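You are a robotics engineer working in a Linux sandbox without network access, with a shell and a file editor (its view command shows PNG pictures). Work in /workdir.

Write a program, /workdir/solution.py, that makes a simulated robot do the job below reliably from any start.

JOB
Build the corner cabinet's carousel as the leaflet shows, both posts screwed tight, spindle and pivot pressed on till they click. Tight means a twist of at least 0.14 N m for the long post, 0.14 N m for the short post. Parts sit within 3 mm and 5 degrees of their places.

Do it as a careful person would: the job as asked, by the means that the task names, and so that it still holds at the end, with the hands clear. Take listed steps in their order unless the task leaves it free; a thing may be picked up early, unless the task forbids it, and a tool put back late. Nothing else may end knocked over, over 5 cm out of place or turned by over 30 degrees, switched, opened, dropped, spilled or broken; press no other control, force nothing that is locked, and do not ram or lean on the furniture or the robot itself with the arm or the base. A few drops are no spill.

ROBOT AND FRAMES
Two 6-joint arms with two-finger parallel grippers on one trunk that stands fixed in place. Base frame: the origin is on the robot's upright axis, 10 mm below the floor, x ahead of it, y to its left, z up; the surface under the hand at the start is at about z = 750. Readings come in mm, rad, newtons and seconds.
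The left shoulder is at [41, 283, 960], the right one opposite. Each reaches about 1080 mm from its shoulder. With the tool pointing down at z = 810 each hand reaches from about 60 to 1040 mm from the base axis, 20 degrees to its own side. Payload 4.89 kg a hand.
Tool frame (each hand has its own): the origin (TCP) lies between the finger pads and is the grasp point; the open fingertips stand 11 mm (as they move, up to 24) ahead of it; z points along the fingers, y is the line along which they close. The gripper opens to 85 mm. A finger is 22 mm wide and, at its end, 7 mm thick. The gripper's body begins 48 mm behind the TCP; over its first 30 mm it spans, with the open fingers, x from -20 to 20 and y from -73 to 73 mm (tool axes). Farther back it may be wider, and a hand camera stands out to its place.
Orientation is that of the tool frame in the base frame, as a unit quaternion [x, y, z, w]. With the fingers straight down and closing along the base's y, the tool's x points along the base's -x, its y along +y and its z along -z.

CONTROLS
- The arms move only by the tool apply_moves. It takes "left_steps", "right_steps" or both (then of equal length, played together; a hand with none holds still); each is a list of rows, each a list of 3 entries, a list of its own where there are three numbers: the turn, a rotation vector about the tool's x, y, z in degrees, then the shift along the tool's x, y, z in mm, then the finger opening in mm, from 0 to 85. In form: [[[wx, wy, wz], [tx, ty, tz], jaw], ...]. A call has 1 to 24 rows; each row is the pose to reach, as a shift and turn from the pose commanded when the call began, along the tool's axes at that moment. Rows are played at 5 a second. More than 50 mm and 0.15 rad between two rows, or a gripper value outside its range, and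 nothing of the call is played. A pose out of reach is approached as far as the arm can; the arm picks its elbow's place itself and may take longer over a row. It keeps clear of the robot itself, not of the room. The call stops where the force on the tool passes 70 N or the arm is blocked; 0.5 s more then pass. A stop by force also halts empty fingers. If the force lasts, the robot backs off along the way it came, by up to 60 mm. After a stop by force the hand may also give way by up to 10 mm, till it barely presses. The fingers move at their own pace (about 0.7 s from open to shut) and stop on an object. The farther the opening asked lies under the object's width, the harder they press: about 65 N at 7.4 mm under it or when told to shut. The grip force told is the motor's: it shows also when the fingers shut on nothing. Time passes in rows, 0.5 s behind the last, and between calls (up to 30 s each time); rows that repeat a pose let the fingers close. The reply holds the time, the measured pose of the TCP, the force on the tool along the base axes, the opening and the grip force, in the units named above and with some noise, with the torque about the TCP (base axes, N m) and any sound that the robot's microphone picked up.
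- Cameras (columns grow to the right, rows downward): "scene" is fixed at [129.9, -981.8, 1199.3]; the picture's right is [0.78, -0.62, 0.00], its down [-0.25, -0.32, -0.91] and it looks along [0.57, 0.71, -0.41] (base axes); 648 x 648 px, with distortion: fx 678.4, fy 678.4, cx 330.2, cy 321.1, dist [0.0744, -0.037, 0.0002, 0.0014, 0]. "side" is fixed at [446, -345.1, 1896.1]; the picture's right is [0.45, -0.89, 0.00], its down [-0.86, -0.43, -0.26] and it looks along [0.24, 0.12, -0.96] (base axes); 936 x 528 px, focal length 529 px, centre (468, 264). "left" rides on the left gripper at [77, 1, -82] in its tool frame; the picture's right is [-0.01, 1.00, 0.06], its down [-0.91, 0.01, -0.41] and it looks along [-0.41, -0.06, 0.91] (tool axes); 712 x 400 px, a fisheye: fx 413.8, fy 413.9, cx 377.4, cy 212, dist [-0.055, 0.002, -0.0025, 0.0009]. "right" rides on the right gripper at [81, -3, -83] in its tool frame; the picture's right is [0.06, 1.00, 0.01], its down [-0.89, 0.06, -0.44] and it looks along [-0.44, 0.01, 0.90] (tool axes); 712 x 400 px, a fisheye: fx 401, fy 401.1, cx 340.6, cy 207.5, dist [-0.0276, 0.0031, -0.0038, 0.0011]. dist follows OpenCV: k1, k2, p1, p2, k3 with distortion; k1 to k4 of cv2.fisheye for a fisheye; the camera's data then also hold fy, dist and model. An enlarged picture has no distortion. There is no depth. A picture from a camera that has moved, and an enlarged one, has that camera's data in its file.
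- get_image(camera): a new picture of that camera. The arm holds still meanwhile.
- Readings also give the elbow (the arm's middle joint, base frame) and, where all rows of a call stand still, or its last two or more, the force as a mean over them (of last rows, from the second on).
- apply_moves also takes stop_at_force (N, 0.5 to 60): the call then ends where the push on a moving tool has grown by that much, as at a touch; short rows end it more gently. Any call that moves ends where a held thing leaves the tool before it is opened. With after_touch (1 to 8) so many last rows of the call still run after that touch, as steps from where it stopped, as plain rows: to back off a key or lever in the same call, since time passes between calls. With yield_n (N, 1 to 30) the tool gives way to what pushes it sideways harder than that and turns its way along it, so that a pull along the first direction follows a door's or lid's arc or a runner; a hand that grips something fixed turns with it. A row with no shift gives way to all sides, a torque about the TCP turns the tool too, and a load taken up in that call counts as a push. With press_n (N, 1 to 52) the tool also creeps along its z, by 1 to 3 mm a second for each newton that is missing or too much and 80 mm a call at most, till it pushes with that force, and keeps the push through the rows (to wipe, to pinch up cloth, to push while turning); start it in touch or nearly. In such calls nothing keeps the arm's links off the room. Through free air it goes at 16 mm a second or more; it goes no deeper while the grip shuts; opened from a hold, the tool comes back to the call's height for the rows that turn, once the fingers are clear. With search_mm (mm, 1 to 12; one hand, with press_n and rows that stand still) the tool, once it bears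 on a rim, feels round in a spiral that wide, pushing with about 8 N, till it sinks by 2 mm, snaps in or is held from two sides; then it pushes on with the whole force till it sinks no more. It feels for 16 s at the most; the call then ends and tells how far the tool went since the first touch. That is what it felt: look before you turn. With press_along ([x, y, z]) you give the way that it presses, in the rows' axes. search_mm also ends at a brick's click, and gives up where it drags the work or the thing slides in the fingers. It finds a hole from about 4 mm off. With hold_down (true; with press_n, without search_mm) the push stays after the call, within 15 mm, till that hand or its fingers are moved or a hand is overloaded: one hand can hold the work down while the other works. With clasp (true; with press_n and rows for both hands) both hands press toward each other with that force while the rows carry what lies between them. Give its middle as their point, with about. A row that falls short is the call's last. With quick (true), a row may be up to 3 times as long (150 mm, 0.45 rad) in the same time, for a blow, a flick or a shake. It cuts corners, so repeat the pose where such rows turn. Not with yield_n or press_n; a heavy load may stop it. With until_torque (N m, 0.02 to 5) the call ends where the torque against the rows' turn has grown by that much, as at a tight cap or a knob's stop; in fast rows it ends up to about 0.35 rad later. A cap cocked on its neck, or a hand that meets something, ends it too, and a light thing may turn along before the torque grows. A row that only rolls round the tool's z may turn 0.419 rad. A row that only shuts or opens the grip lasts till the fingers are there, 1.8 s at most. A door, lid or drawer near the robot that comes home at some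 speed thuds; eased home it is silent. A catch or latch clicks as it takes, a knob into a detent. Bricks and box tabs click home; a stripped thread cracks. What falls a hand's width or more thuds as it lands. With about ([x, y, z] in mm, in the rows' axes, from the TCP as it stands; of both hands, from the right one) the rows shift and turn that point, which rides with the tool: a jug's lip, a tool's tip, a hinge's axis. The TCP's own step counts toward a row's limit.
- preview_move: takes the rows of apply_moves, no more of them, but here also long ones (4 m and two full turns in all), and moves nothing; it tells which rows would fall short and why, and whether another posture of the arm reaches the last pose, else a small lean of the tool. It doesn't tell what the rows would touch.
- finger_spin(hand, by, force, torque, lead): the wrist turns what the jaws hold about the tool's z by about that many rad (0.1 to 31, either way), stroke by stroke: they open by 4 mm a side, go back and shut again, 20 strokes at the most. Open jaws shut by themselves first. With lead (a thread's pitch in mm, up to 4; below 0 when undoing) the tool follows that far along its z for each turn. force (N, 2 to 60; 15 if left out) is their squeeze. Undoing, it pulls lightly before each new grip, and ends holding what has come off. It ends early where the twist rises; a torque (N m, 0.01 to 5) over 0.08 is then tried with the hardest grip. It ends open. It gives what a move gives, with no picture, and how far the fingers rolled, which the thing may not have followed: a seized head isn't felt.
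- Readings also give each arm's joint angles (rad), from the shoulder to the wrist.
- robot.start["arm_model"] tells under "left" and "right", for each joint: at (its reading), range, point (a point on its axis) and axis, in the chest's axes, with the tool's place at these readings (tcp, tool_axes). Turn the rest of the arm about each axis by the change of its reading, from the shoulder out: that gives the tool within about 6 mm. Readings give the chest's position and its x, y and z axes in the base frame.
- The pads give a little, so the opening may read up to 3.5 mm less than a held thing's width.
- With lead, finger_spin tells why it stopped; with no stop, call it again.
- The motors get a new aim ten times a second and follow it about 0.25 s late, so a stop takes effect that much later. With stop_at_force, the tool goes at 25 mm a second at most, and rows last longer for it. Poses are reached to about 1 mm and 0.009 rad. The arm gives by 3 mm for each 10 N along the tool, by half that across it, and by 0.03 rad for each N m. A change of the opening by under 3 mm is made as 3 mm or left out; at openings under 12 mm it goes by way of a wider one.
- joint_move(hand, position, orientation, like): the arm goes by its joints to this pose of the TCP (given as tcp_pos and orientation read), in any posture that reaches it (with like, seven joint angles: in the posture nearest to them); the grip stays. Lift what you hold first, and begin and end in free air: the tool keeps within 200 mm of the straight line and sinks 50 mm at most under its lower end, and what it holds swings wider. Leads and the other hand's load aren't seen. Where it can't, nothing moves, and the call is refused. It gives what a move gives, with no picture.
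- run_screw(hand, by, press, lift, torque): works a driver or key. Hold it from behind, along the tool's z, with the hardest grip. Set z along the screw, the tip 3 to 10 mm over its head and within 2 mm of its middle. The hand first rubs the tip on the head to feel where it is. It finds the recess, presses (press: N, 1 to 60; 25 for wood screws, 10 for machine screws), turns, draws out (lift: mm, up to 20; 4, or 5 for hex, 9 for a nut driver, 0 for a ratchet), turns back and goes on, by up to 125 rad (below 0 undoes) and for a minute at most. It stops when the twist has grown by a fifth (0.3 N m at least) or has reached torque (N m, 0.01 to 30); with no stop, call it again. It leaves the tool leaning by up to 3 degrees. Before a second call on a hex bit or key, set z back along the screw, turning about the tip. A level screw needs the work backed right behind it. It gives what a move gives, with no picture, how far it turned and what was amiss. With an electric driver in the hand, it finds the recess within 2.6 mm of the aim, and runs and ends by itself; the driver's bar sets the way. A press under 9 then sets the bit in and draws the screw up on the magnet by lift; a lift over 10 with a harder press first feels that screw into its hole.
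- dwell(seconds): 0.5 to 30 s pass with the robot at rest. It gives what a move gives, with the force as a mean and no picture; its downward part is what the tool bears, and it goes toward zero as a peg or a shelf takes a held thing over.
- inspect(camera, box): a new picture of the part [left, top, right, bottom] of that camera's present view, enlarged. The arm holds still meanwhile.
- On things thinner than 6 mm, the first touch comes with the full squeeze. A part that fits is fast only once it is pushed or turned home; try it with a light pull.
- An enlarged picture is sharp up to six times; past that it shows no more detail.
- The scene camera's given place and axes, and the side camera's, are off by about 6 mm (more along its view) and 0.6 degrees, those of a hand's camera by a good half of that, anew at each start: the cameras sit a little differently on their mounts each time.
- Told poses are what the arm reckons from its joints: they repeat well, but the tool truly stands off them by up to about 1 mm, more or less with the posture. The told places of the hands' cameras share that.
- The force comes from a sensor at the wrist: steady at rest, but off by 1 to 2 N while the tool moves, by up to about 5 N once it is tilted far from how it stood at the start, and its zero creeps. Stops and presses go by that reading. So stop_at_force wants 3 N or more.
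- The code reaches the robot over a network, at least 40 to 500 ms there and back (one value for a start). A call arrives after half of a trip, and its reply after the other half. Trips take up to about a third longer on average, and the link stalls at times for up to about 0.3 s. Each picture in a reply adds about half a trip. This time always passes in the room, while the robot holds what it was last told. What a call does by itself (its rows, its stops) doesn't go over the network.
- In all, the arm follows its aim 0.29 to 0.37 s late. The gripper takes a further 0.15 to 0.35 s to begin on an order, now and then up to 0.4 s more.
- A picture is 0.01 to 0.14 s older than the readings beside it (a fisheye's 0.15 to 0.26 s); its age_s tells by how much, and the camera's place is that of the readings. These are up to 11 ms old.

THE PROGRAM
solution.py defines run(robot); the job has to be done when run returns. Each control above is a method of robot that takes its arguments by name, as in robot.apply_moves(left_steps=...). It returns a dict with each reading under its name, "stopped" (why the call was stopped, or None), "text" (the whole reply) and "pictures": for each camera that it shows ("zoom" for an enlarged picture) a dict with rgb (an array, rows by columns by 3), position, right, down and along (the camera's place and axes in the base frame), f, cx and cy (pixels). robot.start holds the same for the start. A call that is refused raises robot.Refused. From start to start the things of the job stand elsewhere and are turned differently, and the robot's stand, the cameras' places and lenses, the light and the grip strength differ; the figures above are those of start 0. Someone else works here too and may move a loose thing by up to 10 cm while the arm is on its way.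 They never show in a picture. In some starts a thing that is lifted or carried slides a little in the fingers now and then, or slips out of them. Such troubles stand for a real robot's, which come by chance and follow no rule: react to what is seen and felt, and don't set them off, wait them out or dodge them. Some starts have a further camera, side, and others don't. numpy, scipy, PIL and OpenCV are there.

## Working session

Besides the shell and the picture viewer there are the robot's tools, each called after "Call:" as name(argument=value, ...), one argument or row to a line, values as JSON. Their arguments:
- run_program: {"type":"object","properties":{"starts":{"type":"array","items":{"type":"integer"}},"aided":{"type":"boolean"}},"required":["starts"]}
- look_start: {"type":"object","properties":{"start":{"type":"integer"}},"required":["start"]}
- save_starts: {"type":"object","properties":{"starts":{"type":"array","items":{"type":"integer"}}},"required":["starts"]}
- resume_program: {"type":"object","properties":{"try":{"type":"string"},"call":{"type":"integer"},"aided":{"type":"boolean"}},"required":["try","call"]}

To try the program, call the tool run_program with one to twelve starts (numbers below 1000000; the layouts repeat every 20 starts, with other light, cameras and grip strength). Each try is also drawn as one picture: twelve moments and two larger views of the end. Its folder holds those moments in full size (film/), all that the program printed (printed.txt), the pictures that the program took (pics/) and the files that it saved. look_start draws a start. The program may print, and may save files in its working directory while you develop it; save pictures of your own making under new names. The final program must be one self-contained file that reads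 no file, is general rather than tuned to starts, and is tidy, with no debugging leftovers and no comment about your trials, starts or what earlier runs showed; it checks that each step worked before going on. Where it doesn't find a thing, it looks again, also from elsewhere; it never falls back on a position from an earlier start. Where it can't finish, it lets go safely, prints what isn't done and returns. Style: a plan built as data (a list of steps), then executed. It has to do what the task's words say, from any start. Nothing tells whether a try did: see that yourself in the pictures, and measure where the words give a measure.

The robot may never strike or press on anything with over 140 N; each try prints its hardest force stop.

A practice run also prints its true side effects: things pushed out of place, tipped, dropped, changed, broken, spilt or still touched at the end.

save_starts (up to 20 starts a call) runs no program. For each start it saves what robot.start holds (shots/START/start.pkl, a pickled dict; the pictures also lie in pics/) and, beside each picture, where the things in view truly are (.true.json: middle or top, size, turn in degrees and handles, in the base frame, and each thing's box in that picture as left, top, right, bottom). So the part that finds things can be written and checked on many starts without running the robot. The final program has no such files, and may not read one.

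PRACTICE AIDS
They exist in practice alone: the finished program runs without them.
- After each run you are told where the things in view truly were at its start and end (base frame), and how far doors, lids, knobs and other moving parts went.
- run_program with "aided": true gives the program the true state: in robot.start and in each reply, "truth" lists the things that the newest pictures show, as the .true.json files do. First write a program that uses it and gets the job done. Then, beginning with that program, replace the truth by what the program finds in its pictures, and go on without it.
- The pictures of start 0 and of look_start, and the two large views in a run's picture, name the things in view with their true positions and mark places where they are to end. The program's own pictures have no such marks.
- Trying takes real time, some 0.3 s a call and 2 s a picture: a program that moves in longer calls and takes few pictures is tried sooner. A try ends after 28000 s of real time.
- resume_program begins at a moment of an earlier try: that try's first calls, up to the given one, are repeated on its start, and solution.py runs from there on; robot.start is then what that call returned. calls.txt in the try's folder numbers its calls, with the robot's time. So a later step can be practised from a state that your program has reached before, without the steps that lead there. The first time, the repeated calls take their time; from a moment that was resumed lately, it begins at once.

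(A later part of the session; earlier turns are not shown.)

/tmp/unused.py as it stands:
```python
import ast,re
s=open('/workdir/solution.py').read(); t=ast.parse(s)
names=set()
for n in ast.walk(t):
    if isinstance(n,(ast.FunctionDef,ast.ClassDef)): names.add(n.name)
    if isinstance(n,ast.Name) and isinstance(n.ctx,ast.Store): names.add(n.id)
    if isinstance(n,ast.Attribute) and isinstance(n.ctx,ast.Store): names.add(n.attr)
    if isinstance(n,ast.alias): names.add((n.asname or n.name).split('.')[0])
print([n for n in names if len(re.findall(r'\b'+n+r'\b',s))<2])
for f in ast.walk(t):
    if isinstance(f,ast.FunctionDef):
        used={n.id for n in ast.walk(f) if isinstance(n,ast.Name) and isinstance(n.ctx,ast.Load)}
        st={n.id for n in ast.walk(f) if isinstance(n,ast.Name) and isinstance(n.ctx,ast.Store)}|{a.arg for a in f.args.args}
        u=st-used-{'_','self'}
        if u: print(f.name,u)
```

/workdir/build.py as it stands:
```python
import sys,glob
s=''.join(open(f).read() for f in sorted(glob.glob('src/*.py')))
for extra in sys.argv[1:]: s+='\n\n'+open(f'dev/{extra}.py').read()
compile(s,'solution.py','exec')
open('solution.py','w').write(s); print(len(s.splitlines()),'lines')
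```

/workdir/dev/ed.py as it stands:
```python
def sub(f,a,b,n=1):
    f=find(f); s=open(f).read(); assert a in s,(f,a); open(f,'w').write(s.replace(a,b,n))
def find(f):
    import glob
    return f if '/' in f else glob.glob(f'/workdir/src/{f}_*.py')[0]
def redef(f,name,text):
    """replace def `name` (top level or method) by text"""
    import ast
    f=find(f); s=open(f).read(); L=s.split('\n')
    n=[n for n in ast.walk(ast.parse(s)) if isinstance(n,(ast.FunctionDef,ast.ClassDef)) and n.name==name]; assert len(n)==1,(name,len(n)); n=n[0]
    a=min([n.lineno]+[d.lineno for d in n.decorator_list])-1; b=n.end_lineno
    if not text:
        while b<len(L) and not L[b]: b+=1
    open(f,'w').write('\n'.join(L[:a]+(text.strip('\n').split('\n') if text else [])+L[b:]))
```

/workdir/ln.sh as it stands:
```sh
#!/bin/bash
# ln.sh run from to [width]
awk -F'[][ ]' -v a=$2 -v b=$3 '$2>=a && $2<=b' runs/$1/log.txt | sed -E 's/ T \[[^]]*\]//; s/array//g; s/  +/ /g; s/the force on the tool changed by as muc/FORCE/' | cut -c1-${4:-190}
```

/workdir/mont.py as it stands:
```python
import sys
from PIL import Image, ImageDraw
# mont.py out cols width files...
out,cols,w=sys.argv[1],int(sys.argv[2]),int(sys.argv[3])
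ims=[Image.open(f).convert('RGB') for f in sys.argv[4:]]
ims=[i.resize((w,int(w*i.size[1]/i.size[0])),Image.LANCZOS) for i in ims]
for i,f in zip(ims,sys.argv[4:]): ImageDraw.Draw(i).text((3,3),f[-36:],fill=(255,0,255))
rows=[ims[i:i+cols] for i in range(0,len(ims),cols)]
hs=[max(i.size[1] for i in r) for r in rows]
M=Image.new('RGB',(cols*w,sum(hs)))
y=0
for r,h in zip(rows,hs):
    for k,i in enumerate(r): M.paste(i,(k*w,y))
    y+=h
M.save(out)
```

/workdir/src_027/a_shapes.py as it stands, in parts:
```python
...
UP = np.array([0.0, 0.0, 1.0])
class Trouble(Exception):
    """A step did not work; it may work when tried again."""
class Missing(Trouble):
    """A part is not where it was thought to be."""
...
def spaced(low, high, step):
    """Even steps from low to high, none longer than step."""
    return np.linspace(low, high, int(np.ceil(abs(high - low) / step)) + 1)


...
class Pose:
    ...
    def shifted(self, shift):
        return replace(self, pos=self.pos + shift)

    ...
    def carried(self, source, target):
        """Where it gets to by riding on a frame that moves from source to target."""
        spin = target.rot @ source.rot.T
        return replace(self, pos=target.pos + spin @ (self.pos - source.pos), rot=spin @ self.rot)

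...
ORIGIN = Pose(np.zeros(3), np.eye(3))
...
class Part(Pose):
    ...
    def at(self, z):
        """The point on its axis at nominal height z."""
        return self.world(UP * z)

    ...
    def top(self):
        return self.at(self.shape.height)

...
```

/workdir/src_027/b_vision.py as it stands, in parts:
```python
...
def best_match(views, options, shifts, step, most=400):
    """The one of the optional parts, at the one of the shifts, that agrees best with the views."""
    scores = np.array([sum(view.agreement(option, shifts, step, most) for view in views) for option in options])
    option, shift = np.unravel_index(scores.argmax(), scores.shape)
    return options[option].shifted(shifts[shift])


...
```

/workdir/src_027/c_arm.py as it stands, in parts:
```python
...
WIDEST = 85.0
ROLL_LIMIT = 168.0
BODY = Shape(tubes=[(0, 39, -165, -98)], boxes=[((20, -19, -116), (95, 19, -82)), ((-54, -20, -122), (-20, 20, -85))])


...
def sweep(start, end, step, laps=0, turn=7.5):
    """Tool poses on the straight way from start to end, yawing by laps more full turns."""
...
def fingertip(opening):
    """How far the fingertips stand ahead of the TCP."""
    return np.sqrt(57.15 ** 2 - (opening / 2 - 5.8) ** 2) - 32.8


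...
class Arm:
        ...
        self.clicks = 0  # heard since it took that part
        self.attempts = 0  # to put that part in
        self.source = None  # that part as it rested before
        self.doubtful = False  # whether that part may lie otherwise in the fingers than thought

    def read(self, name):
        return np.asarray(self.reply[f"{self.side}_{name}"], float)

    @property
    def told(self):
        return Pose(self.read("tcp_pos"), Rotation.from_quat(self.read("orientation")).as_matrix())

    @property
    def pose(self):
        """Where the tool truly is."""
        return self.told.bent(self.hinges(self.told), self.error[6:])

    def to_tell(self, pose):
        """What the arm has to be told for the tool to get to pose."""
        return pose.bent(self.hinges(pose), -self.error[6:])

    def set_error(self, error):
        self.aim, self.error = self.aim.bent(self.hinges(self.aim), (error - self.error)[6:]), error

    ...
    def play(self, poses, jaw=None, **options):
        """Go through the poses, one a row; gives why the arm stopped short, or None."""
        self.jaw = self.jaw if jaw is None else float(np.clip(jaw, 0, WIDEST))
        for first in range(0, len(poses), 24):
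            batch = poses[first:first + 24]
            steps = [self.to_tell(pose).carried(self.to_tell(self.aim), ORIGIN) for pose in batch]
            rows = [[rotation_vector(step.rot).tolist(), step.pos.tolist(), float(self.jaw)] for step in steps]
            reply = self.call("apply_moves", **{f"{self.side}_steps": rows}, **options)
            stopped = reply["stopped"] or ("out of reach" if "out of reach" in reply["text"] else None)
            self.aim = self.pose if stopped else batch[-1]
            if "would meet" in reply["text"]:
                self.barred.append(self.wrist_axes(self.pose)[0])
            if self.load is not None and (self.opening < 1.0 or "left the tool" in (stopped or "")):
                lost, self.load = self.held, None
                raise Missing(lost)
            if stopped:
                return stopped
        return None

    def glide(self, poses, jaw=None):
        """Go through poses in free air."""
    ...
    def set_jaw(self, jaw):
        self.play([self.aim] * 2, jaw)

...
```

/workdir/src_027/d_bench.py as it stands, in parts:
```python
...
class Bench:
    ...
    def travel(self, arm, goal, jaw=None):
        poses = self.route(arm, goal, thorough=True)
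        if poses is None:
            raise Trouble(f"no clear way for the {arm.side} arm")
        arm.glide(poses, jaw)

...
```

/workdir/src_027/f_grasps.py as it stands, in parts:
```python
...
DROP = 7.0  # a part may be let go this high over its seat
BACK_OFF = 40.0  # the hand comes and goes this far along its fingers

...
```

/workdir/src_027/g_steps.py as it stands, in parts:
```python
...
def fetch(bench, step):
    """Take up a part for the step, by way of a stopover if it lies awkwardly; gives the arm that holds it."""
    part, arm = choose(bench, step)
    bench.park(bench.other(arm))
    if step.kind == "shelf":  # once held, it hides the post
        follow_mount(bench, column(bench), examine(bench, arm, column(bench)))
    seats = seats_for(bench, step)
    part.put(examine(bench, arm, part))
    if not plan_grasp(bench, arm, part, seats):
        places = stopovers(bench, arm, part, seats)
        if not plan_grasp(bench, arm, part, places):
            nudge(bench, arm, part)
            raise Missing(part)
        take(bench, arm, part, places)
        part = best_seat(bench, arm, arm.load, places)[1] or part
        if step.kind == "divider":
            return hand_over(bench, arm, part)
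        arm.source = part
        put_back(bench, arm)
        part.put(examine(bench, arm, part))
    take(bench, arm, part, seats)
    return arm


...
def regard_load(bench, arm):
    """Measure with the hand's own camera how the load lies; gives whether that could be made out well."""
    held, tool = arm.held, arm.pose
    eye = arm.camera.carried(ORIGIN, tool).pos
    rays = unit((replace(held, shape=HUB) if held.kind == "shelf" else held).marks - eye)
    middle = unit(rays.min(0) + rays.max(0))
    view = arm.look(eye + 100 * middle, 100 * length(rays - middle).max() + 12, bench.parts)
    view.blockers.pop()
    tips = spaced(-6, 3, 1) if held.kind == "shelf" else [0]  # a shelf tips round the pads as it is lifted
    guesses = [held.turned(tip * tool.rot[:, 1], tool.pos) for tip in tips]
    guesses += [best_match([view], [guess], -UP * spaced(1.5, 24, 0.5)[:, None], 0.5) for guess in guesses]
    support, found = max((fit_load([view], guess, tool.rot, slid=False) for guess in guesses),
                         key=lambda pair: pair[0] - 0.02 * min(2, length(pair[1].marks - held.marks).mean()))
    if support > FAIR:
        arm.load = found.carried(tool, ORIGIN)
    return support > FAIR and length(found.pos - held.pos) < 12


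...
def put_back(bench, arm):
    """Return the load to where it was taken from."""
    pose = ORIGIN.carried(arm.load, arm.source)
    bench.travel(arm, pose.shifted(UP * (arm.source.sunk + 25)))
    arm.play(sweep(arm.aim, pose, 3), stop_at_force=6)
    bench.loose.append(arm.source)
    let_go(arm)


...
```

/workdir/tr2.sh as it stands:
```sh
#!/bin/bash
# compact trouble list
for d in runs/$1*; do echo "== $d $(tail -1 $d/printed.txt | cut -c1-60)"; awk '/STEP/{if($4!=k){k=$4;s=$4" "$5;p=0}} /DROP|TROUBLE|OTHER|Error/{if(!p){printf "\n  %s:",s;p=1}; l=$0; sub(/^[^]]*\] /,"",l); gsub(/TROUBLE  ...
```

View /workdir/runs/027_start140/film.png

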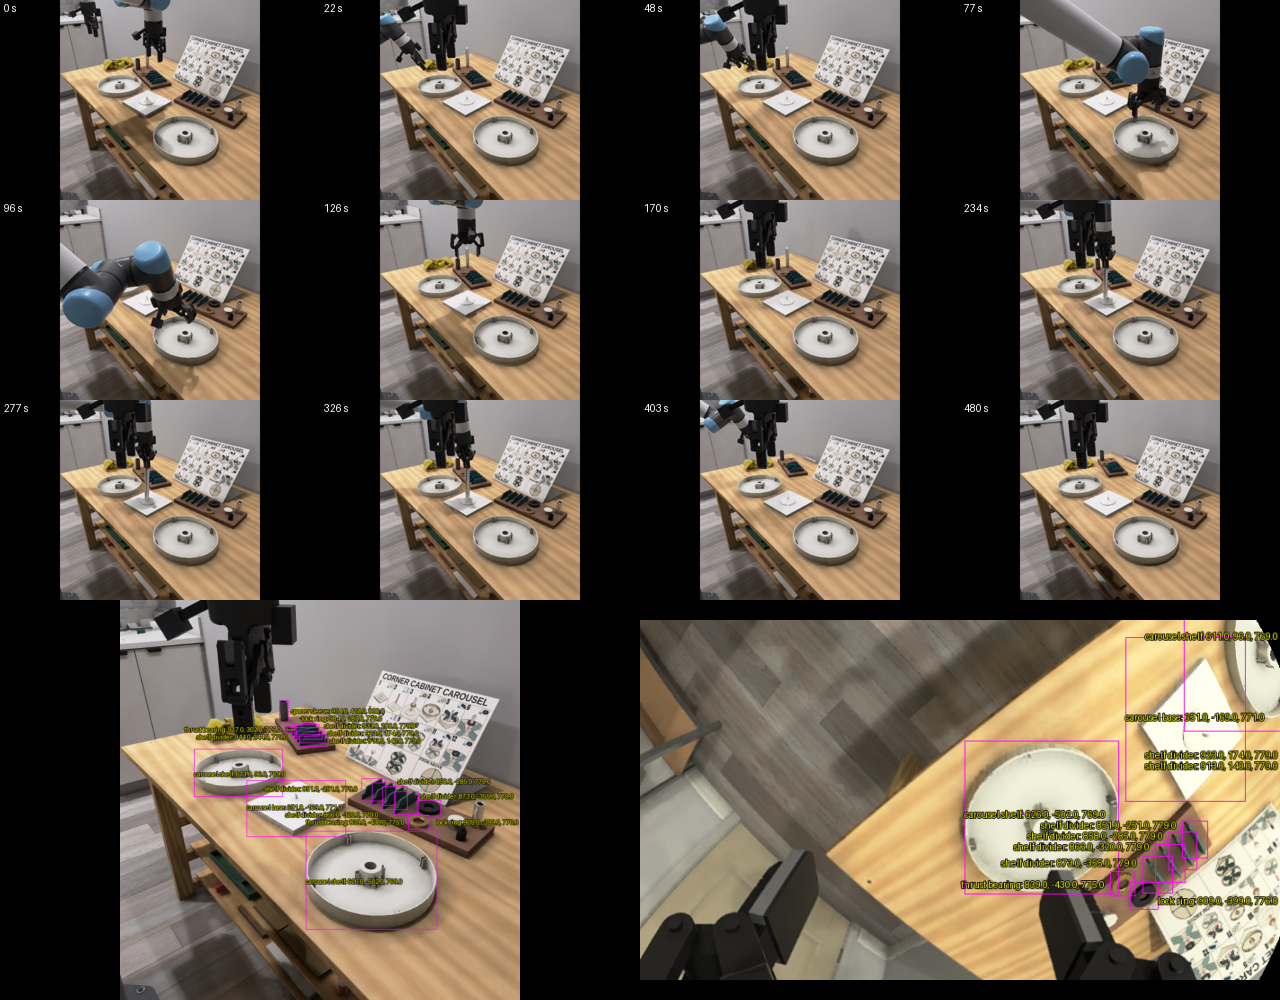

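```bash
cd /workdir; sed -n 66,186p runs/027_start140/calls.txt | awk '{printf "%s:%s%s ", $1,$2,($4=="inspect"?"i":"")} END{print ""}'; grep -v "apply_moves$\|inspect$" runs/027_start140/calls.txt | head; ls runs/027_start140/pics | grep png | tr '\n' ' '; ls runs/027_start140/film
```

```text
66:170.5i 67:172.4 68:173.1i 69:174.9 70:175.6i 71:209.1 72:209.8i 73:212.1 74:212.8i 75:215.4 76:217.7 77:218.3i 78:221.0 79:222.8 80:224.3 81:225.8 82:231.4 83:232.1i 84:234.3 85:235.0i 86:236.1i 87:240.2 88:240.9i 89:243.7 90:244.4i 91:249.0 92:251.1 93:253.0 94:253.7i 95:255.0 96:256.8 97:257.9 98:260.1 99:261.1 100:263.3 101:264.4 102:266.6 103:267.3i 104:268.6 105:270.8 106:271.9 107:274.0 108:275.1 109:277.4 110:278.4 111:280.6 112:281.3i 113:282.5 114:284.7 115:285.8 116:288.0 117:289.1 118:291.4 119:292.5 120:294.8 121:295.4i 122:296.7 123:298.4 124:300.5 125:301.2i 126:303.4 127:304.1i 128:305.4i 129:309.5 130:310.2i 131:312.9 132:313.6i 133:318.3 134:320.8 135:322.9 136:323.6i 137:325.9 138:326.6i 139:327.6i 140:332.5 141:333.2i 142:335.9 143:336.7i 144:341.4 145:343.3 146:348.3 147:349.6 148:351.6 149:353.1 150:354.8 151:355.5i 152:357.8 153:358.5i 154:361.2 155:363.5 156:364.2i 157:368.0 158:368.7i 159:373.3 160:374.0i 161:376.9 162:377.6i 163:379.3 164:382.1 165:382.8i 166:386.1 167:386.8i 168:390.9 169:391.6i 170:393.9 171:394.6i 172:396.3 173:399.1 174:399.8i 175:403.2 176:404.0i 177:405.9 178:408.9 179:409.6i 180:413.2 181:414.0i 182:440.7 183:441.5i 184:444.2 185:444.9i 186:480.4 
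000_left.png 000_right.png 000_scene.png 000_side.png 002_zoom.png 005_zoom.png 009_zoom.png 012_zoom.png 014_zoom.png 017_zoom.png 019_zoom.png 022_zoom.png 025_zoom.png 027_zoom.png 030_zoom.png 034_zoom.png 037_zoom.png 039_zoom.png 042_zoom.png 044_zoom.png 047_zoom.png 050_zoom.png 052_zoom.png 055_zoom.png 059_zoom.png 062_zoom.png 065_zoom.png 067_zoom.png 070_zoom.png 072_zoom.png 075_zoom.png 077_zoom.png 079_zoom.png 083_zoom.png 086_zoom.png 088_zoom.png 090_zoom.png 093_zoom.png 095_zoom.png 098_zoom.png 105_zoom.png 108_zoom.png 109_zoom.png 111_zoom.png 113_zoom.png 118_zoom.png 128_zoom.png 138_zoom.png 148_zoom.png 152_zoom.png 154_zoom.png 155_zoom.png 158_zoom.png 160_zoom.png 164_zoom.png 167_zoom.png 168_zoom.png 170_zoom.png 172_zoom.png 181_zoom.png 183_zoom.png 187_zoom.png 189_zoom.png 191_zoom.png 193_zoom.png 196_zoom.png 199_zoom.png 201_zoom.png 203_zoom.png 206_zoom.png 209_zoom.png 212_zoom.png 214_zoom.png 217_zoom.png 219_zoom.png 00_0s.png
01_22s.png
02_48s.png
03_77s.png
04_96s.png
05_126s.png
06_170s.png
07_234s.png
08_277s.png
09_326s.png
10_403s.png
11_480s.png
```

```bash
cd /workdir && D=runs/027_start140; python3 mont.py pics/a.png 4 450 $D/pics/{098,105,108,109,111,113,118,155,158,160}_zoom.png $D/film/07_234s.png $D/film/08_277s.png
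```

```text
(no output)
```

View /workdir/pics/a.png

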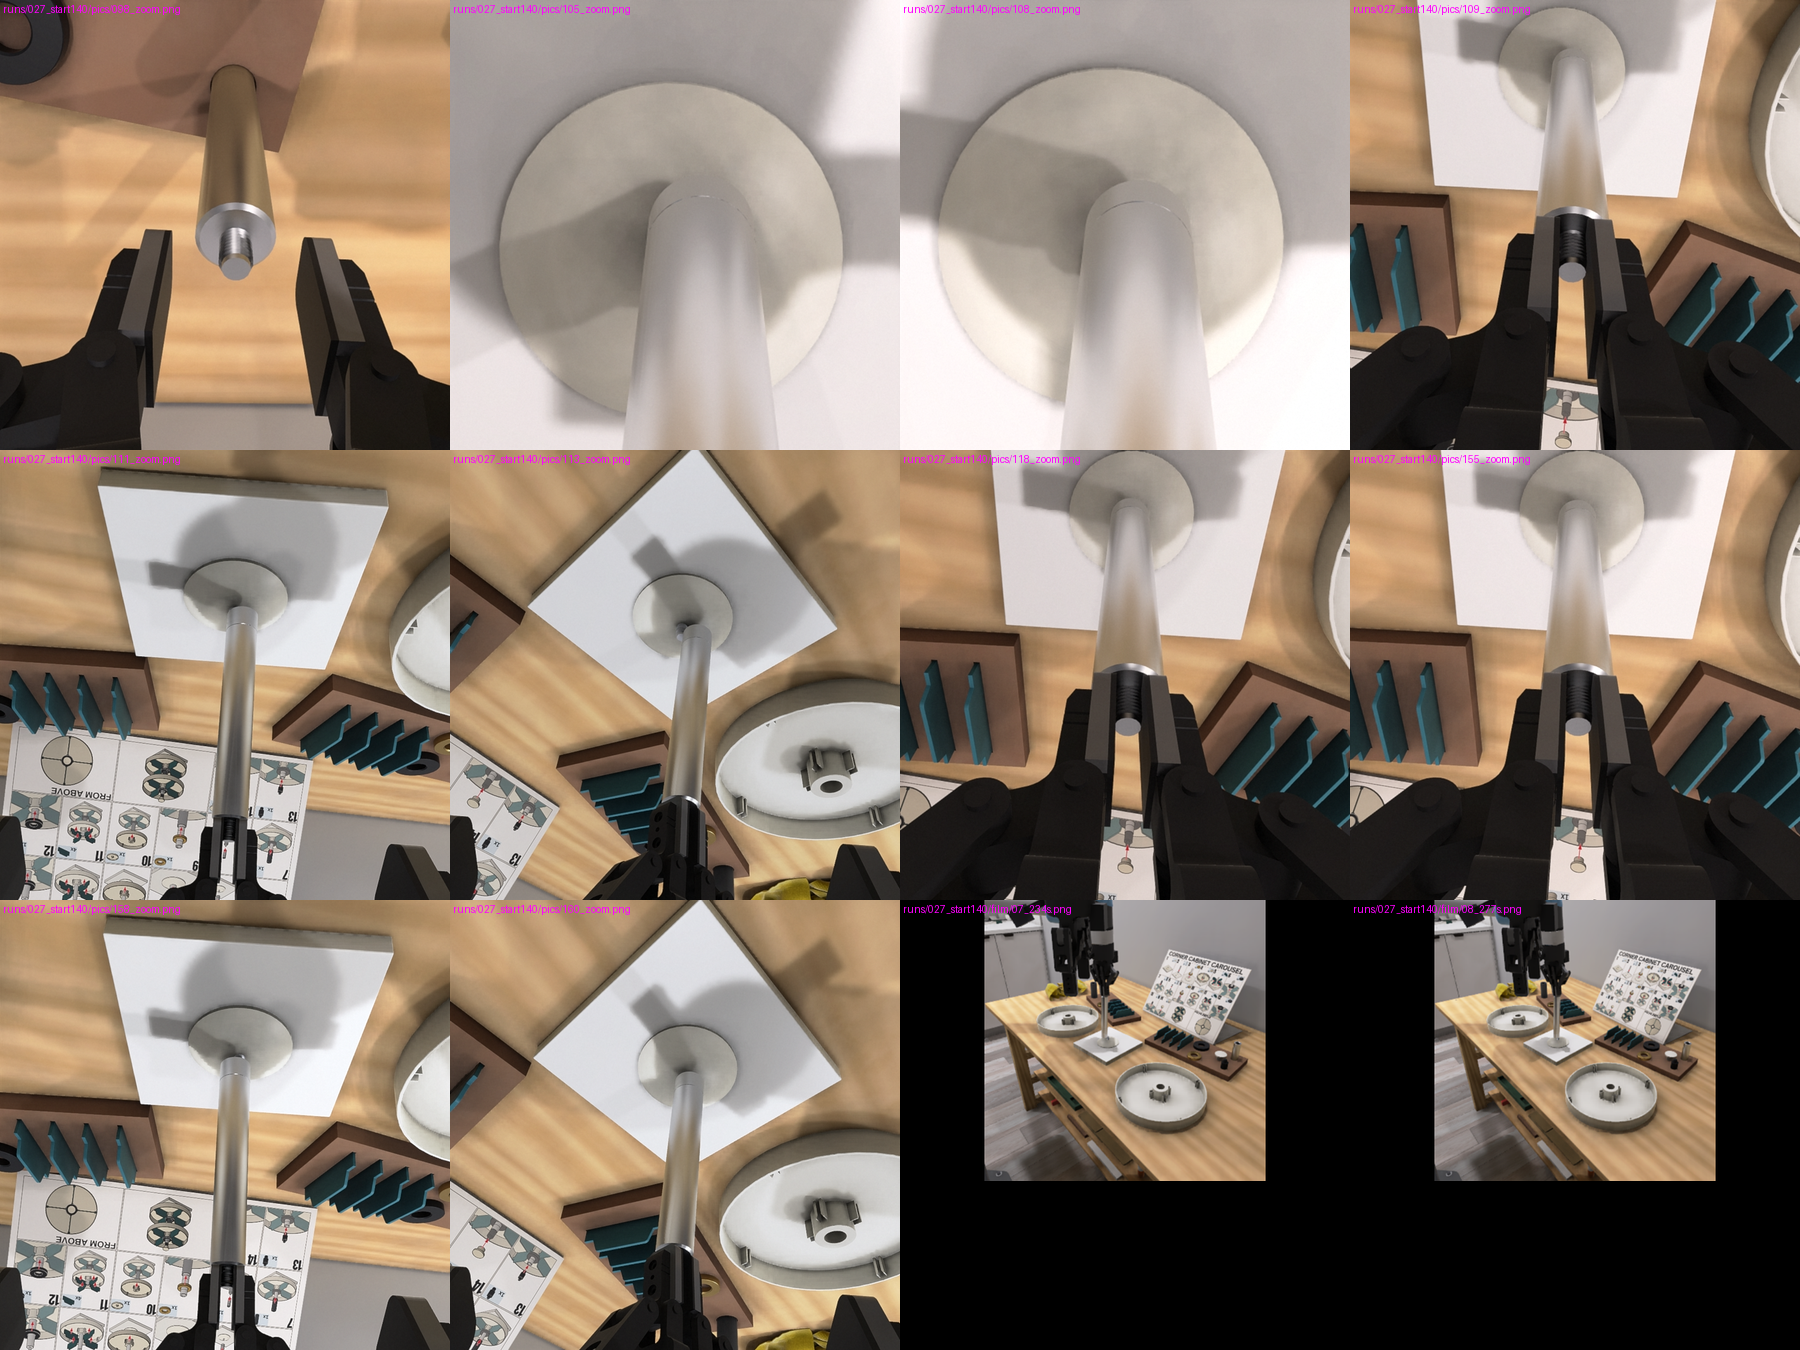

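```bash
cd /workdir && cat > /tmp/e.py <<'EOF'
exec(open('dev/ed.py').read())
sub('c','''ROLL_LIMIT = 168.0
''','''ROLL_LIMIT = 168.0
SHOULDERS = {"long post": 170, "spindle": 40}  # heights from which on these parts are a thin pin
''')
sub('c','''            if self.load is not None and (self.opening < 1.0 or "left the tool" in (stopped or "")):
                lost, self.load = self.held, None
                raise Missing(lost)
            if stopped:
                return stopped
        return None
''','''            if self.load is not None:
                self.check_grip(stopped or "")
            if stopped:
                return stopped
        return None

    def check_grip(self, stopped):
        """Notice a load that has left the fingers, or has slid down till they have shut on its pin."""
        held = self.held
        if self.opening < 1.0 or "left the tool" in stopped:
            self.load = None
            raise Missing(held)
        slide = held.at(SHOULDERS[held.kind])[2] - self.tip_height if held.kind in SHOULDERS else 0
        if slide > 4 and self.opening < 15 and held.upright:
            print(f"The {held.kind} has slid down to its pin.")
            self.load, self.doubtful = held.shifted(-UP * slide).carried(self.pose, ORIGIN), True
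            raise Trouble(f"the {held.kind} hangs lower than was planned for")
''')
sub('c','''    @property
    def held(self):
''','''    @property
    def tip_height(self):
        """Of the fingers' lowest corner."""
        return self.pose.pos[2] - np.abs(self.pose.rot[2]) @ (11, 0, fingertip(self.opening))

    @property
    def held(self):
''')
sub('g','''    guesses += [best_match([view], [guess], -UP * spaced(1.5, 24, 0.5)[:, None], 0.5) for guess in guesses]
''','''    slides = -UP * spaced(1.5, max(24, held.top[2] - arm.tip_height), 0.5)[:, None]
    guesses += [best_match([view], [guess], slides, 0.5) for guess in guesses]
''')
sub('g','''    if step.kind == "shelf":
        bench.travel(arm, above)
''','''    if step.kind == "long post":  # it can slide a long way and still be held
        bench.travel(arm, above.shifted(UP * SPARE))
    if step.kind == "shelf":
        bench.travel(arm, above)
''')
sub('g',"UP * (arm.source.sunk + 25))","UP * (arm.source.sunk + 25 + SPARE * arm.doubtful))")
sub('f','''BACK_OFF = 40.0''','''SPARE = 40.0  # a load is carried this much higher if it may hang lower than thought
BACK_OFF = 40.0''')
EOF
python3 /tmp/e.py
cat > dev/pins.py <<'EOF'
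# ---- dev: emulate a slide down to the pin
_take3=take; _S=set()
def take(bench,arm,part,seats):
    _take3(bench,arm,part,seats)
    if part.kind in SHOULDERS and part.upright and part.kind not in _S:
        _S.add(part.kind); load,up=arm.load,arm.aim; down=ORIGIN.carried(load,part); arm.load=None
        arm.play(sweep(up,down,3),stop_at_force=8); arm.set_jaw(34)
        s=part.at(SHOULDERS[part.kind])[2]-arm.tip_height+1.5+(bench.level*1000%1)*4
        arm.glide(sweep(arm.aim,arm.aim.shifted(UP*s),8)); arm.set_jaw(0)
        arm.glide(sweep(arm.aim,up.shifted(UP*s),8)); arm.load=load; log('DROP to pin',round(s,1),arm.opening)
EOF
python3 build.py hooks pins; awk 'length>120 {print FILENAME": "FNR}' src/*.py
```

```text
2213 lines
```

Call:
run_program(
  starts=[140,162],
  aided=true,
)

```text
start 140: the program crashed; ended at 0 s after 0 calls; force stops 0; side effects: none; picture: runs/028_start140/film.png
truly, at the start (base frame, mm): carousel base middle [647.0, -164.0, 771.0], turned 101.0 degrees; thrust bearing middle [809.0, 144.0, 775.0], turned 42.0 degrees; carousel shelf middle [611.0, 96.0, 769.0], turned -79.0 degrees; shelf divider middle [825.0, -18.0, 779.0], turned 171.0 degrees; shelf divider middle [831.0, 16.0, 779.0], turned 171.0 degrees; shelf divider middle [836.0, 51.0, 779.0], turned 171.0 degrees; shelf divider middle [841.0, 86.0, 779.0], turned 171.0 degrees; lock ring middle [878.0, 135.0, 776.0], turned 173.0 degrees; spacer sleeve middle [831.0, 262.0, 800.0], turned 54.0 degrees; thrust bearing middle [839.0, -430.0, 775.0], turned 7.0 degrees; carousel shelf middle [626.0, -502.0, 769.0], turned -17.0 degrees; shelf divider middle [851.0, -251.0, 779.0], turned -168.0 degrees; shelf divider middle [858.0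, -285.0, 779.0], turned -168.0 degrees; shelf divider middle [866.0, -320.0, 779.0], turned -168.0 degrees; shelf divider middle [873.0, -355.0, 779.0], turned -168.0 degrees; lock ring middle [909.0, -399.0, 776.0], turned 111.0 degrees
truly, at the end (base frame, mm): carousel base middle [647.0, -164.0, 771.0], turned 101.0 degrees; thrust bearing middle [809.0, 144.0, 775.0], turned 42.0 degrees; carousel shelf middle [611.0, 96.0, 769.0], turned -79.0 degrees; shelf divider middle [825.0, -18.0, 779.0], turned 171.0 degrees; shelf divider middle [831.0, 16.0, 779.0], turned 171.0 degrees; shelf divider middle [836.0, 51.0, 779.0], turned 171.0 degrees; shelf divider middle [841.0, 86.0, 779.0], turned 171.0 degrees; lock ring middle [878.0, 135.0, 776.0], turned 173.0 degrees; spacer sleeve middle [831.0, 262.0, 800.0], turned 54.0 degrees; thrust bearing middle [839.0, -430.0, 775.0], turned 7.0 degrees; carousel shelf middle [626.0, -502.0, 769.0], turned -17.0 degrees; shelf divider middle [851.0, -251.0, 779.0], turned -168.0 degrees; shelf divider middle [858.0, -285.0, 779.0], turned -168.0 degrees; shelf divider middle [866.0, -320.0, 779.0], turned -168.0 degrees; shelf divider middle [873.0, -355.0, 779.0], turned -168.0 degrees; lock ring middle [909.0, -399.0, 776.0], turned 111.0 degrees
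Traceback (most recent call last):
  File "solution.py", line 2198, in run
    _S['start']={**robot.start,'pictures':{k:{**v,'rgb':np.zeros(v['rgb'].shape[:2]+(0,))} for k,v in robot.start['pictures'].items()}}
    ~~^^^^^^^^^
TypeError: 'set' object does not support item assignment

start 162: the program crashed; ended at 0 s after 0 calls; force stops 0; side effects: none; picture: runs/028_start162/film.png
truly, at the start (base frame, mm): carousel base middle [581.0, -82.0, 760.0], turned 102.0 degrees; thrust bearing middle [669.0, 197.0, 764.0], turned -41.0 degrees; carousel shelf middle [473.0, 191.0, 757.0], turned 169.0 degrees; shelf divider middle [791.0, 68.0, 768.0], turned -154.0 degrees; shelf divider middle [775.0, 101.0, 768.0], turned -154.0 degrees; shelf divider middle [758.0, 134.0, 768.0], turned -154.0 degrees; shelf divider middle [742.0, 167.0, 768.0], turned -154.0 degrees; lock ring middle [727.0, 245.0, 765.0], turned 78.0 degrees; spacer sleeve middle [627.0, 311.0, 791.0], turned -35.0 degrees; thrust bearing middle [822.0, -310.0, 764.0], turned 159.0 degrees; carousel shelf middle [592.0, -356.0, 757.0], turned -153.0 degrees; shelf divider middle [828.0, -115.0, 768.0], turned -168.0 degrees; shelf divider middle [836.0, -151.0, 768.0], turned -168.0 degrees; shelf divider middle [843.0, -187.0, 768.0], turned -168.0 degrees; shelf divider middle [851.0, -224.0, 768.0], turned -168.0 degrees; lock ring middle [903.0, -262.0, 765.0], turned -148.0 degrees
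truly, at the end (base frame, mm): carousel base middle [581.0, -82.0, 760.0], turned 102.0 degrees; thrust bearing middle [669.0, 197.0, 764.0], turned -41.0 degrees; carousel shelf middle [473.0, 191.0, 757.0], turned 169.0 degrees; shelf divider middle [791.0, 68.0, 768.0], turned -154.0 degrees; shelf divider middle [775.0, 101.0, 768.0], turned -154.0 degrees; shelf divider middle [758.0, 134.0, 768.0], turned -154.0 degrees; shelf divider middle [742.0, 167.0, 768.0], turned -154.0 degrees; lock ring middle [727.0, 245.0, 765.0], turned 78.0 degrees; spacer sleeve middle [627.0, 311.0, 791.0], turned -35.0 degrees; thrust bearing middle [822.0, -310.0, 764.0], turned 159.0 degrees; carousel shelf middle [592.0, -356.0, 757.0], turned -153.0 degrees; shelf divider middle [828.0, -115.0, 768.0], turned -168.0 degrees; shelf divider middle [836.0, -151.0, 768.0], turned -168.0 degrees; shelf divider middle [843.0, -187.0, 768.0], turned -168.0 degrees; shelf divider middle [851.0, -224.0, 768.0], turned -168.0 degrees; lock ring middle [903.0, -262.0, 765.0], turned -148.0 degrees
Traceback (most recent call last):
  File "solution.py", line 2198, in run
    _S['start']={**robot.start,'pictures':{k:{**v,'rgb':np.zeros(v['rgb'].shape[:2]+(0,))} for k,v in robot.start['pictures'].items()}}
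    ~~^^^^^^^^^
TypeError: 'set' object does not support item assignment
```

```bash
cd /workdir && sed -i 's/\b_S\b/_PINNED/g' dev/pins.py && grep -c "_take3" dev/hooks.py; python3 build.py hooks pins
```

```text
0
2213 lines
```

Call:
run_program(
  starts=[140,162],
  aided=true,
)

```text
start 140: the program ran to its end; ended at 1812 s after 751 calls; force stops 0; side effects: none; picture: runs/029_start140/film.png
truly, at the start (base frame, mm): carousel base middle [647.0, -164.0, 771.0], turned 101.0 degrees; thrust bearing middle [809.0, 144.0, 775.0], turned 42.0 degrees; carousel shelf middle [611.0, 96.0, 769.0], turned -79.0 degrees; shelf divider middle [825.0, -18.0, 779.0], turned 171.0 degrees; shelf divider middle [831.0, 16.0, 779.0], turned 171.0 degrees; shelf divider middle [836.0, 51.0, 779.0], turned 171.0 degrees; shelf divider middle [841.0, 86.0, 779.0], turned 171.0 degrees; lock ring middle [878.0, 135.0, 776.0], turned 173.0 degrees; spacer sleeve middle [831.0, 262.0, 800.0], turned 54.0 degrees; thrust bearing middle [839.0, -430.0, 775.0], turned 7.0 degrees; carousel shelf middle [626.0, -502.0, 769.0], turned -17.0 degrees; shelf divider middle [851.0, -251.0, 779.0], turned -168.0 degrees; shelf divider middle [858.0, -285.0, 779.0], turned -168.0 degrees; shelf divider middle [866.0, -320.0, 779.0], turned -168.0 degrees; shelf divider middle [873.0, -355.0, 779.0], turned -168.0 degrees; lock ring middle [909.0, -399.0, 776.0], turned 111.0 degrees
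truly, at the end (base frame, mm): carousel base middle [648.0, -164.0, 771.0], turned 101.0 degrees; thrust bearing middle [649.0, -164.0, 784.0], turned 19.0 degrees; carousel shelf middle [648.0, -164.0, 808.0], turned -79.0 degrees; shelf divider middle [663.0, -237.0, 968.0], turned 102.0 degrees; shelf divider middle [633.0, -90.0, 968.0], turned 102.0 degrees; shelf divider middle [722.0, -150.0, 817.0], turned 11.0 degrees; shelf divider middle [635.0, -90.0, 817.0], turned 101.0 degrees; lock ring middle [648.0, -163.0, 983.0], turned 154.0 degrees; spacer sleeve middle [649.0, -163.0, 884.0], turned 20.0 degrees; thrust bearing middle [648.0, -164.0, 935.0], turned 33.0 degrees; carousel shelf middle [648.0, -163.0, 958.0], turned 102.0 degrees; shelf divider middle [575.0, -177.0, 817.0], turned -169.0 degrees; shelf divider middle [662.0, -237.0, 817.0], turned -79.0 degrees; shelf divider middle [721.0, -148.0, 968.0], turned -168.0 degrees; shelf divider middle [574.0, -179.0, 968.0], turned -168.0 degrees; lock ring middle [648.0, -163.0, 832.0], turned -163.0 degrees
The long post has slid down to its pin.
The divider has slipped out of the fingers.
The spindle has slid down to its pin.
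The carousel is built.

start 162: the program ran to its end; ended at 1544 s after 666 calls; force stops 0; side effects: none; picture: runs/029_start162/film.png
truly, at the start (base frame, mm): carousel base middle [581.0, -82.0, 760.0], turned 102.0 degrees; thrust bearing middle [669.0, 197.0, 764.0], turned -41.0 degrees; carousel shelf middle [473.0, 191.0, 757.0], turned 169.0 degrees; shelf divider middle [791.0, 68.0, 768.0], turned -154.0 degrees; shelf divider middle [775.0, 101.0, 768.0], turned -154.0 degrees; shelf divider middle [758.0, 134.0, 768.0], turned -154.0 degrees; shelf divider middle [742.0, 167.0, 768.0], turned -154.0 degrees; lock ring middle [727.0, 245.0, 765.0], turned 78.0 degrees; spacer sleeve middle [627.0, 311.0, 791.0], turned -35.0 degrees; thrust bearing middle [822.0, -310.0, 764.0], turned 159.0 degrees; carousel shelf middle [592.0, -356.0, 757.0], turned -153.0 degrees; shelf divider middle [828.0, -115.0, 768.0], turned -168.0 degrees; shelf divider middle [836.0, -151.0, 768.0], turned -168.0 degrees; shelf divider middle [843.0, -187.0, 768.0], turned -168.0 degrees; shelf divider middle [851.0, -224.0, 768.0], turned -168.0 degrees; lock ring middle [903.0, -262.0, 765.0], turned -148.0 degrees
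truly, at the end (base frame, mm): carousel base middle [582.0, -82.0, 760.0], turned 102.0 degrees; thrust bearing middle [582.0, -82.0, 774.0], turned -59.0 degrees; carousel shelf middle [582.0, -81.0, 798.0], turned 102.0 degrees; shelf divider middle [660.0, -66.0, 966.0], turned -169.0 degrees; shelf divider middle [566.0, -4.0, 966.0], turned 101.0 degrees; shelf divider middle [659.0, -64.0, 808.0], turned 12.0 degrees; shelf divider middle [565.0, -5.0, 808.0], turned 102.0 degrees; lock ring middle [582.0, -81.0, 824.0], turned 14.0 degrees; spacer sleeve middle [582.0, -81.0, 878.0], turned -69.0 degrees; thrust bearing middle [582.0, -81.0, 932.0], turned -174.0 degrees; carousel shelf middle [582.0, -81.0, 956.0], turned -79.0 degrees; shelf divider middle [597.0, -157.0, 966.0], turned -79.0 degrees; shelf divider middle [504.0, -96.0, 966.0], turned -169.0 degrees; shelf divider middle [599.0, -158.0, 808.0], turned -77.0 degrees; shelf divider middle [506.0, -98.0, 808.0], turned -167.0 degrees; lock ring middle [582.0, -82.0, 982.0], turned -106.0 degrees
The long post has slid down to its pin.
The spindle has slid down to its pin.
The carousel is built.
```

```bash
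cd /workdir; ./tr2.sh 029; ./ln.sh 029_start162 78 108 150; n=$(grep -n "DROP to pin" runs/029_start162/log.txt | tail -1 | cut -d: -f1); sed -n "$n,\$p" runs/029_start162/log.txt | sed 's/np.float64//g; s/  */ /g' | cut -c1-150 | head -40
```

```text
== runs/029_start140 The carousel is built.
  : [86] DROP to pin 32.9 8.7; [87] long post hangs lower than was planned for; [98] OTHER long post [0.77] d [-0.1 0. -0.4] r [0.1 0.1 0. ] ;
  5 divider: [271] miss;
  6 divider: [354] divider doesn't go in; [364] OTHER divider [0.74] d [-0.1 -0.1 0.1] r [-0.1 0.2 0.3] err ;
  17 spindle: [696] DROP to pin 20.1 10.9; [697] spindle hangs lower than was planned for; [707] OTHER spindle [0.71] d [0.1 0.1 0.2] r [-0.1 -0.3 0. ] ;
== runs/029_start162 The carousel is built.
  : [84] DROP to pin 33.6 9.3; [85] long post hangs lower than was planned for; [96] OTHER long post [0.77] d [ 0.1 0.1 -0.6] r [-0. 0. -0.] ;
  17 spindle: [609] DROP to pin 21.5 11.7; [610] spindle hangs lower than was planned for; [620] OTHER spindle [0.68] d [-0.2 -0.2 0.6] r [ 0.1 -0.3 -0. ] ;
[78 202] l 3 [696.8 346.06 909.18] [-0.3 -0.2 -0. ] F [ 0.2 -0.5 -3.9] o 24.3 30.0 
[79 203] l 3 [697. 346.16 929.18] [-0.3 -0.1 -0. ] F [ 0.2 -0.3 -3.8] o 24.3 29.5 
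[80 206] l 10 {'stop_at_force': 8} [697. 345.36 899.98] [-0.3 -0.2 -0. ] F [-0.2 -0.1 -3.1] o 24.3 30.1 
[81 207] l 2 [697. 345.36 899.98] [-0.3 -0.2 -0. ] F [ 0.3 0. -0.1] o 33.6 0.1 
[82 209] l 5 [696.7 345.46 933.38] [-0.3 -0.1 -0. ] F [ 0.7 -0.4 -0.8] o 33.6 0.1 
[83 211] l 2 [696.8 345.46 933.28] [-0.3 -0.2 -0. ] F [ 0.6 -0.5 -0.9] o 9.3 29.9 
[84 212] l 4 [696.4 345.56 962.78] [-0.3 -0.2 -0. ] F [ 0.4 -0.5 -3.8] o 9.3 29.4 
[84 212] DROP to pin 33.6 9.3
[85 217] l 18 [ 582.23 -81.65 1011.98] [11.6 0.3 0. ] F [ 0.3 0.2 -3.3] o 9.3 29.6 
[85 217] TROUBLE the long post hangs lower than was planned for
[85 217] STEP 0 long post cpu 102
[86 218] l 3 [ 582.33 -81.25 1044.78] [11.6 0.3 0. ] F [ 0.5 -0.2 -3.9] o 9.3 29.8 
[87 220] l 6 [ 581.73 -81.55 1005.18] [46.7 -0. -0. ] F [ 0. -0.3 -3.2] o 9.3 30.1 
[89 223] l 6 [ 582.13 -81.15 1004.78] [11.6 0. -0.2] F [ 0.4 -0.1 -3.4] o 9.3 29.3 
[90 223] PIN base [0.92 0.91] [581.8 -81.2 737.7] d [ 0.5 0.2 -0.1] r [0. 0. 0.1] err [0.8 0.8 0.2] yaw -0.1 tilt 0
[91 223] HELD long post [0.67, 0.69] d [ 0.4 0.5 -0.1] r [ 0.1 -0.2 -0. ] 
[92 228] r 13 [ 447.65 -156.76 1056.36] [20.7 25.1 0. ] F [0.2 1. 0.7] o 85.2 0.1 
[94 231] r 7 [ 540.04 -229.07 1056.07] [65.6 25.1 -0. ] F [0.4 0.3 0.1] o 85.2 0.0 
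[96 236] r 19 [ 389.94 -525.21 1138.47] [-40.6 0.1 -0. ] F [0.3 0.3 0. ] o 85.2 0.1 
[96 236] PIN base [0.8 0.87] [581.5 -81.6 737.5] d [-0.3 -0.5 -0.2] r [-0. 0. 0.1] err [ 0.5 0.4 -0.1] yaw -0.1 tilt 0
[96 236] OTHER long post [0.77] d [ 0.1 0.1 -0.6] r [-0. 0. -0.] 
[97 238] l 2 [582.33 -81.15 983.58] [11.6 -0.4 0.1] F [ 0.4 -0.2 -3.3] o 9.3 29.3 
[98 242] l 17 {'stop_at_force': 8} [582.23 -81.35 965.88] [11.7 -0.4 0.1] F [-0.3 0.2 -2.3] o 9.3 29.8 FORCE 
[99 243] l 1 [582.23 -81.35 965.88] [11.7 -0.4 0.1] F [-0.2 0.3 1.9] o 9.3 29.8 
[100 247] l 16 [582.03 -81.25 965.38] [-108.3 -0.3 0.1] F [ 1.1 -0.6 2.2] o 9.3 29.4 
[101 248] l 1 [582.03 -81.25 965.38] [-108.3 -0.3 0.1] F [ 0.8 -0.5 -2.5] o 9.3 29.5 
[102 250] l 2 [581.73 -80.85 965.48] [-108.3 -0.3 0.1] F [ 0.2 -0.2 -0.4] o 33.6 0.1 
[103 253] l 12 [581.63 -81.05 931.18] [133. -0.5 -0.2] F [ 0. -0.1 -0.3] o 33.6 0.0 
[104 255] l 2 [581.63 -81.15 931.28] [132.9 -0.5 -0.2] F [ 0.2 -0.6 -0.1] o 24.0 29.7 
[105 256] l 1 [581.63 -81.15 931.28] [132.9 -0.5 -0.2] F [-0.4 0.2 3.8] o 24.0 29.7 
[106 262] l 24 {'until_torque': 0.07} [582.23 -81.15 930.48] [-33.2 -0.4 -0.3] F [ 0.2 -0.4 5.5] o 24.0 29.7 
[107 263] l 1 [582.23 -81.25 930.48] [-33.2 -0.4 -0.3] F [ 0. -0.2 5.5] o 24.0 30.4 
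[108 268] l 24 {'until_torque': 0.07} [582.03 -81.25 929.98] [160.9 -0.1 -0.2] F [-0.1 0. 6. ] o 24.0 29.6 
[609 1430] DROP to pin 21.5 11.7
[610 1436] r 24 [ 581.57 -81.7 1092.77] [49.7 -0.4 0.2] F [-0.2 -0.9 -1.6] T [ 0.12 -0.04 0.03] o 11.7 30.1 
[610 1436] TROUBLE the spindle hangs lower than was planned for
[610 1436] STEP 17 spindle cpu 286
[611 1437] r 2 [ 581.57 -81.8 1113.77] [49.7 -0.3 0.1] F [-0.3 -0.6 -1.7] T [ 0.07 -0.04 0.01] o 11.7 29.5 
[613 1440] r 6 [ 581.67 -81.7 1113.77] [14.8 -0.3 0. ] F [-0.3 -0.6 -1.8] T [ 0.07 -0.04 0.02] o 11.7 30.3 
[614 1440] PIN short post [0.84 0.85] [581.8 -81.7 936.3] d [-0. 0.1 -0.5] r [-0. -0. 0.] 
[615 1440] HELD spindle [0.64, 0.64] d [ 0.3 -0.5 0. ] r [-0.2 -0.1 0. ] 
[616 1446] l 17 [ 494.26 -29.24 1092.71] [-33.6 69.8 0.6] F [-1.7 -0.5 -0.5] T [ 0.07 -0.15 0.22] o 14.7 0.1 
[618 1449] l 6 [ 495.12 -81.49 1117.74] [-3.4 54.9 0.3] F [-1.9 -0.6 0. ] T [ 0.08 -0.15 0.07] o 14.7 0.1 
[620 1455] l 17 [ 390.78 524.98 1136.78] [40.1 -0.2 -0.3] F [ 0.5 -1.9 -0.2] T [0.31 0.08 0.03] o 14.7 0.1 
[620 1455] PIN short post [0.84 0.91] [582.2 -81.3 936.9] d [0.3 0.4 0.3] r [0. 0. 0.] 
[620 1455] OTHER spindle [0.68] d [-0.2 -0.2 0.6] r [ 0.1 -0.3 -0. ] 
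[621 1456] r 2 [ 582.27 -81.1 1091.87] [14.9 -0.3 0. ] F [-0.3 -0.2 -1. ] T [ 0.02 -0.03 0.03] o 11.7 29.9 
[622 1462] r 20 {'stop_at_force': 8} [ 582.57 -80.9 1067.17] [14.9 -0.3 0.2] F [-0.5 -0.3 -0.4] T [ 0. -0.09 0.03] o 11.7 29.7 the force on the tool c
[623 1463] r 2 [ 582.47 -80.9 1067.27] [14.9 -0.4 0.2] F [-0.7 0. -1.3] T [-0.03 -0.1 0.03] o 20.4 0.0 
[624 1464] r 3 [ 582.57 -80.9 1107.17] [14.9 -0.3 0.2] F [ 0. -0.5 -1.4] T [0.05 0. 0.02] o 20.4 0.1 
[625 1466] r 2 [ 581.97 -81.7 1097.67] [20.3 -0.4 0.2] F [-0.4 -0.2 -1. ] T [ 0.01 -0.06 0.03] o 20.4 0.0 
[626 1467] r 2 [ 581.97 -81.7 1097.67] [20.3 -0.3 0.2] F [-0.5 0. -1.1] T [-0.02 -0.08 0.03] o 0.0 21.6 
[627 1471] r 14 {'stop_at_force': 10} [ 582.37 -81.6 1078.67] [20.3 -0.2 0.2] F [-0.8 -0.2 0. ] T [-0.03 -0.08 0.03] o 0.0 19.9 the force on the tool 
[628 1473] r 9 {'stop_at_force': 24} [ 582.17 -81.7 1078.67] [20.3 0.6 0.1] F [-0.2 -0.3 0.1] T [ 0.05 -0.01 0.03] o 0.0 21.7 the force on the tool ch
[629 1476] r 13 {'stop_at_force': 40} [ 582.37 -82.7 1077.17] [20.8 0.1 -0.2] F [-0.1 0. 1.8] T [ 0.04 -0.05 0.01] o 0.0 22.0 the force on the tool ch
[630 1478] r 4 [ 582.37 -81.7 1107.37] [20.3 -0.3 0.1] F [ 0. -0.3 -1.5] T [ 0.01 -0.02 0. ] o 0.0 22.8 
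[631 1480] r 2 [ 582.37 -81.6 1107.37] [20.3 -0.3 0.1] F [-0.2 -0.4 -1.4] T [ 0.04 -0.04 0.01] o 60.3 0.0 
[632 1481] r 2 [ 595.27 -91.7 1139.57] [20.3 -0.3 0.1] F [-0.2 -0.3 -1.7] T [ 0.03 -0.01 0.01] o 60.3 0.1 
[634 1484] r 6 [ 532.89 -115.75 1124.32] [20.3 35.7 0.1] F [ 1. 1. -1.] T [-0.11 -0.04 -0.05] o 60.3 0.1 
[635 1484] PIN spindle [0.81 0.85] [ 581.8 -81.7 1003. ] d [-0. 0.1 0. ] r [-0. 0. -0.] 
[635 1484] STEP 18 pivot cpu 289
[636 1490] r 18 [ 872.1 -367.06 879.27] [-4.4 -0.3 0.1] F [-0.3 -0.4 -1.4] T [ 0.04 -0.04 0.02] o 60.3 0.0 
[638 1493] r 6 [ 805.43 -360.97 864.32] [-4.7 35.7 -0. ] F [ 0.2 0.8 -1.4] T [-0.09 -0.17 -0.05] o 60.3 0.1 
[639 1493] PIN pivot [0.99 0.98] [ 864.3 -352. 759.5] d [ 0.1 -0.1 0.4] r [-0. -0. -0.] 
[639 1493] GRASP right roll 5 tilt 0 o 52 0.1s
[640 1495] r 2 [ 805.43 -360.87 864.42] [-4.7 35.7 -0. ] F [ 0.2 1.1 -1.1] T [-0.11 -0.15 -0.07] o 52.5 0.1 
[641 1497] r 6 [ 864.2 -352.06 829.17] [ 0. 0. -0.1] F [-0.5 -0.4 -1.4] T [ 0.04 -0.09 0.02] o 52.5 0.1 
[642 1497] PIN pivot [0.98] [ 864.4 -352.2 759.6] d [ 0.1 -0.2 0. ] r [-0. -0. 0.] 
[643 1500] r 8 {'stop_at_force': 6} [ 864.1 -351.96 789.87] [ 0. 0. -0.1] F [ 0.3 -0.3 -1. ] T [0.04 0.06 0.03] o 52.5 0.0 
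[644 1503] r 2 [ 864.2 -352.06 790.07] [ 0. 0. -0.1] F [ 0.2 -0.4 -0.9] T [0.04 0.04 0.03] o 40.8 29.6 
[645 1504] r 3 [ 864. -352.16 799.57] [ 0. 0. -0.1] F [-0.2 -0.5 -2.1] T [ 0.06 -0.03 0.01] o 40.8 29.5 
[646 1505] r 2 [ 864.4 -351.96 810.47] [ 0. 0.2 -0.1] F [-0.6 -0.2 -2.3] T [ 0.02 -0.09 0.01] o 40.8 29.8 
[647 1511] r 24 [ 582.17 -81.1 1115.97] [-8.4 -0.2 -0.2] F [ 0.4 -0.7 -1.6] T [0.08 0.06 0.03] o 40.8 29.6 
```

```bash
cd /workdir && python3 build.py && python3 /tmp/unused.py && cp -r src src_030; grep -n -i "truth\|open(\|pickle\|trial\|start [0-9]\|debug" solution.py; grep -n "print(" solution.py
```

```text
2103 lines
[]
rest {'seat', 'bench'}
802:            print(f"The {held.kind} has slid down to its pin.")
1590:    print(f"Looking for the {part.kind} again.")
2052:    print(f"The {lost.kind} has slipped out of the fingers.")
2100:        print("The carousel is built.")
2102:        print(f"Stopped: {trouble}. Not fitted: {', '.join(step.kind for step in remaining)}.")
```

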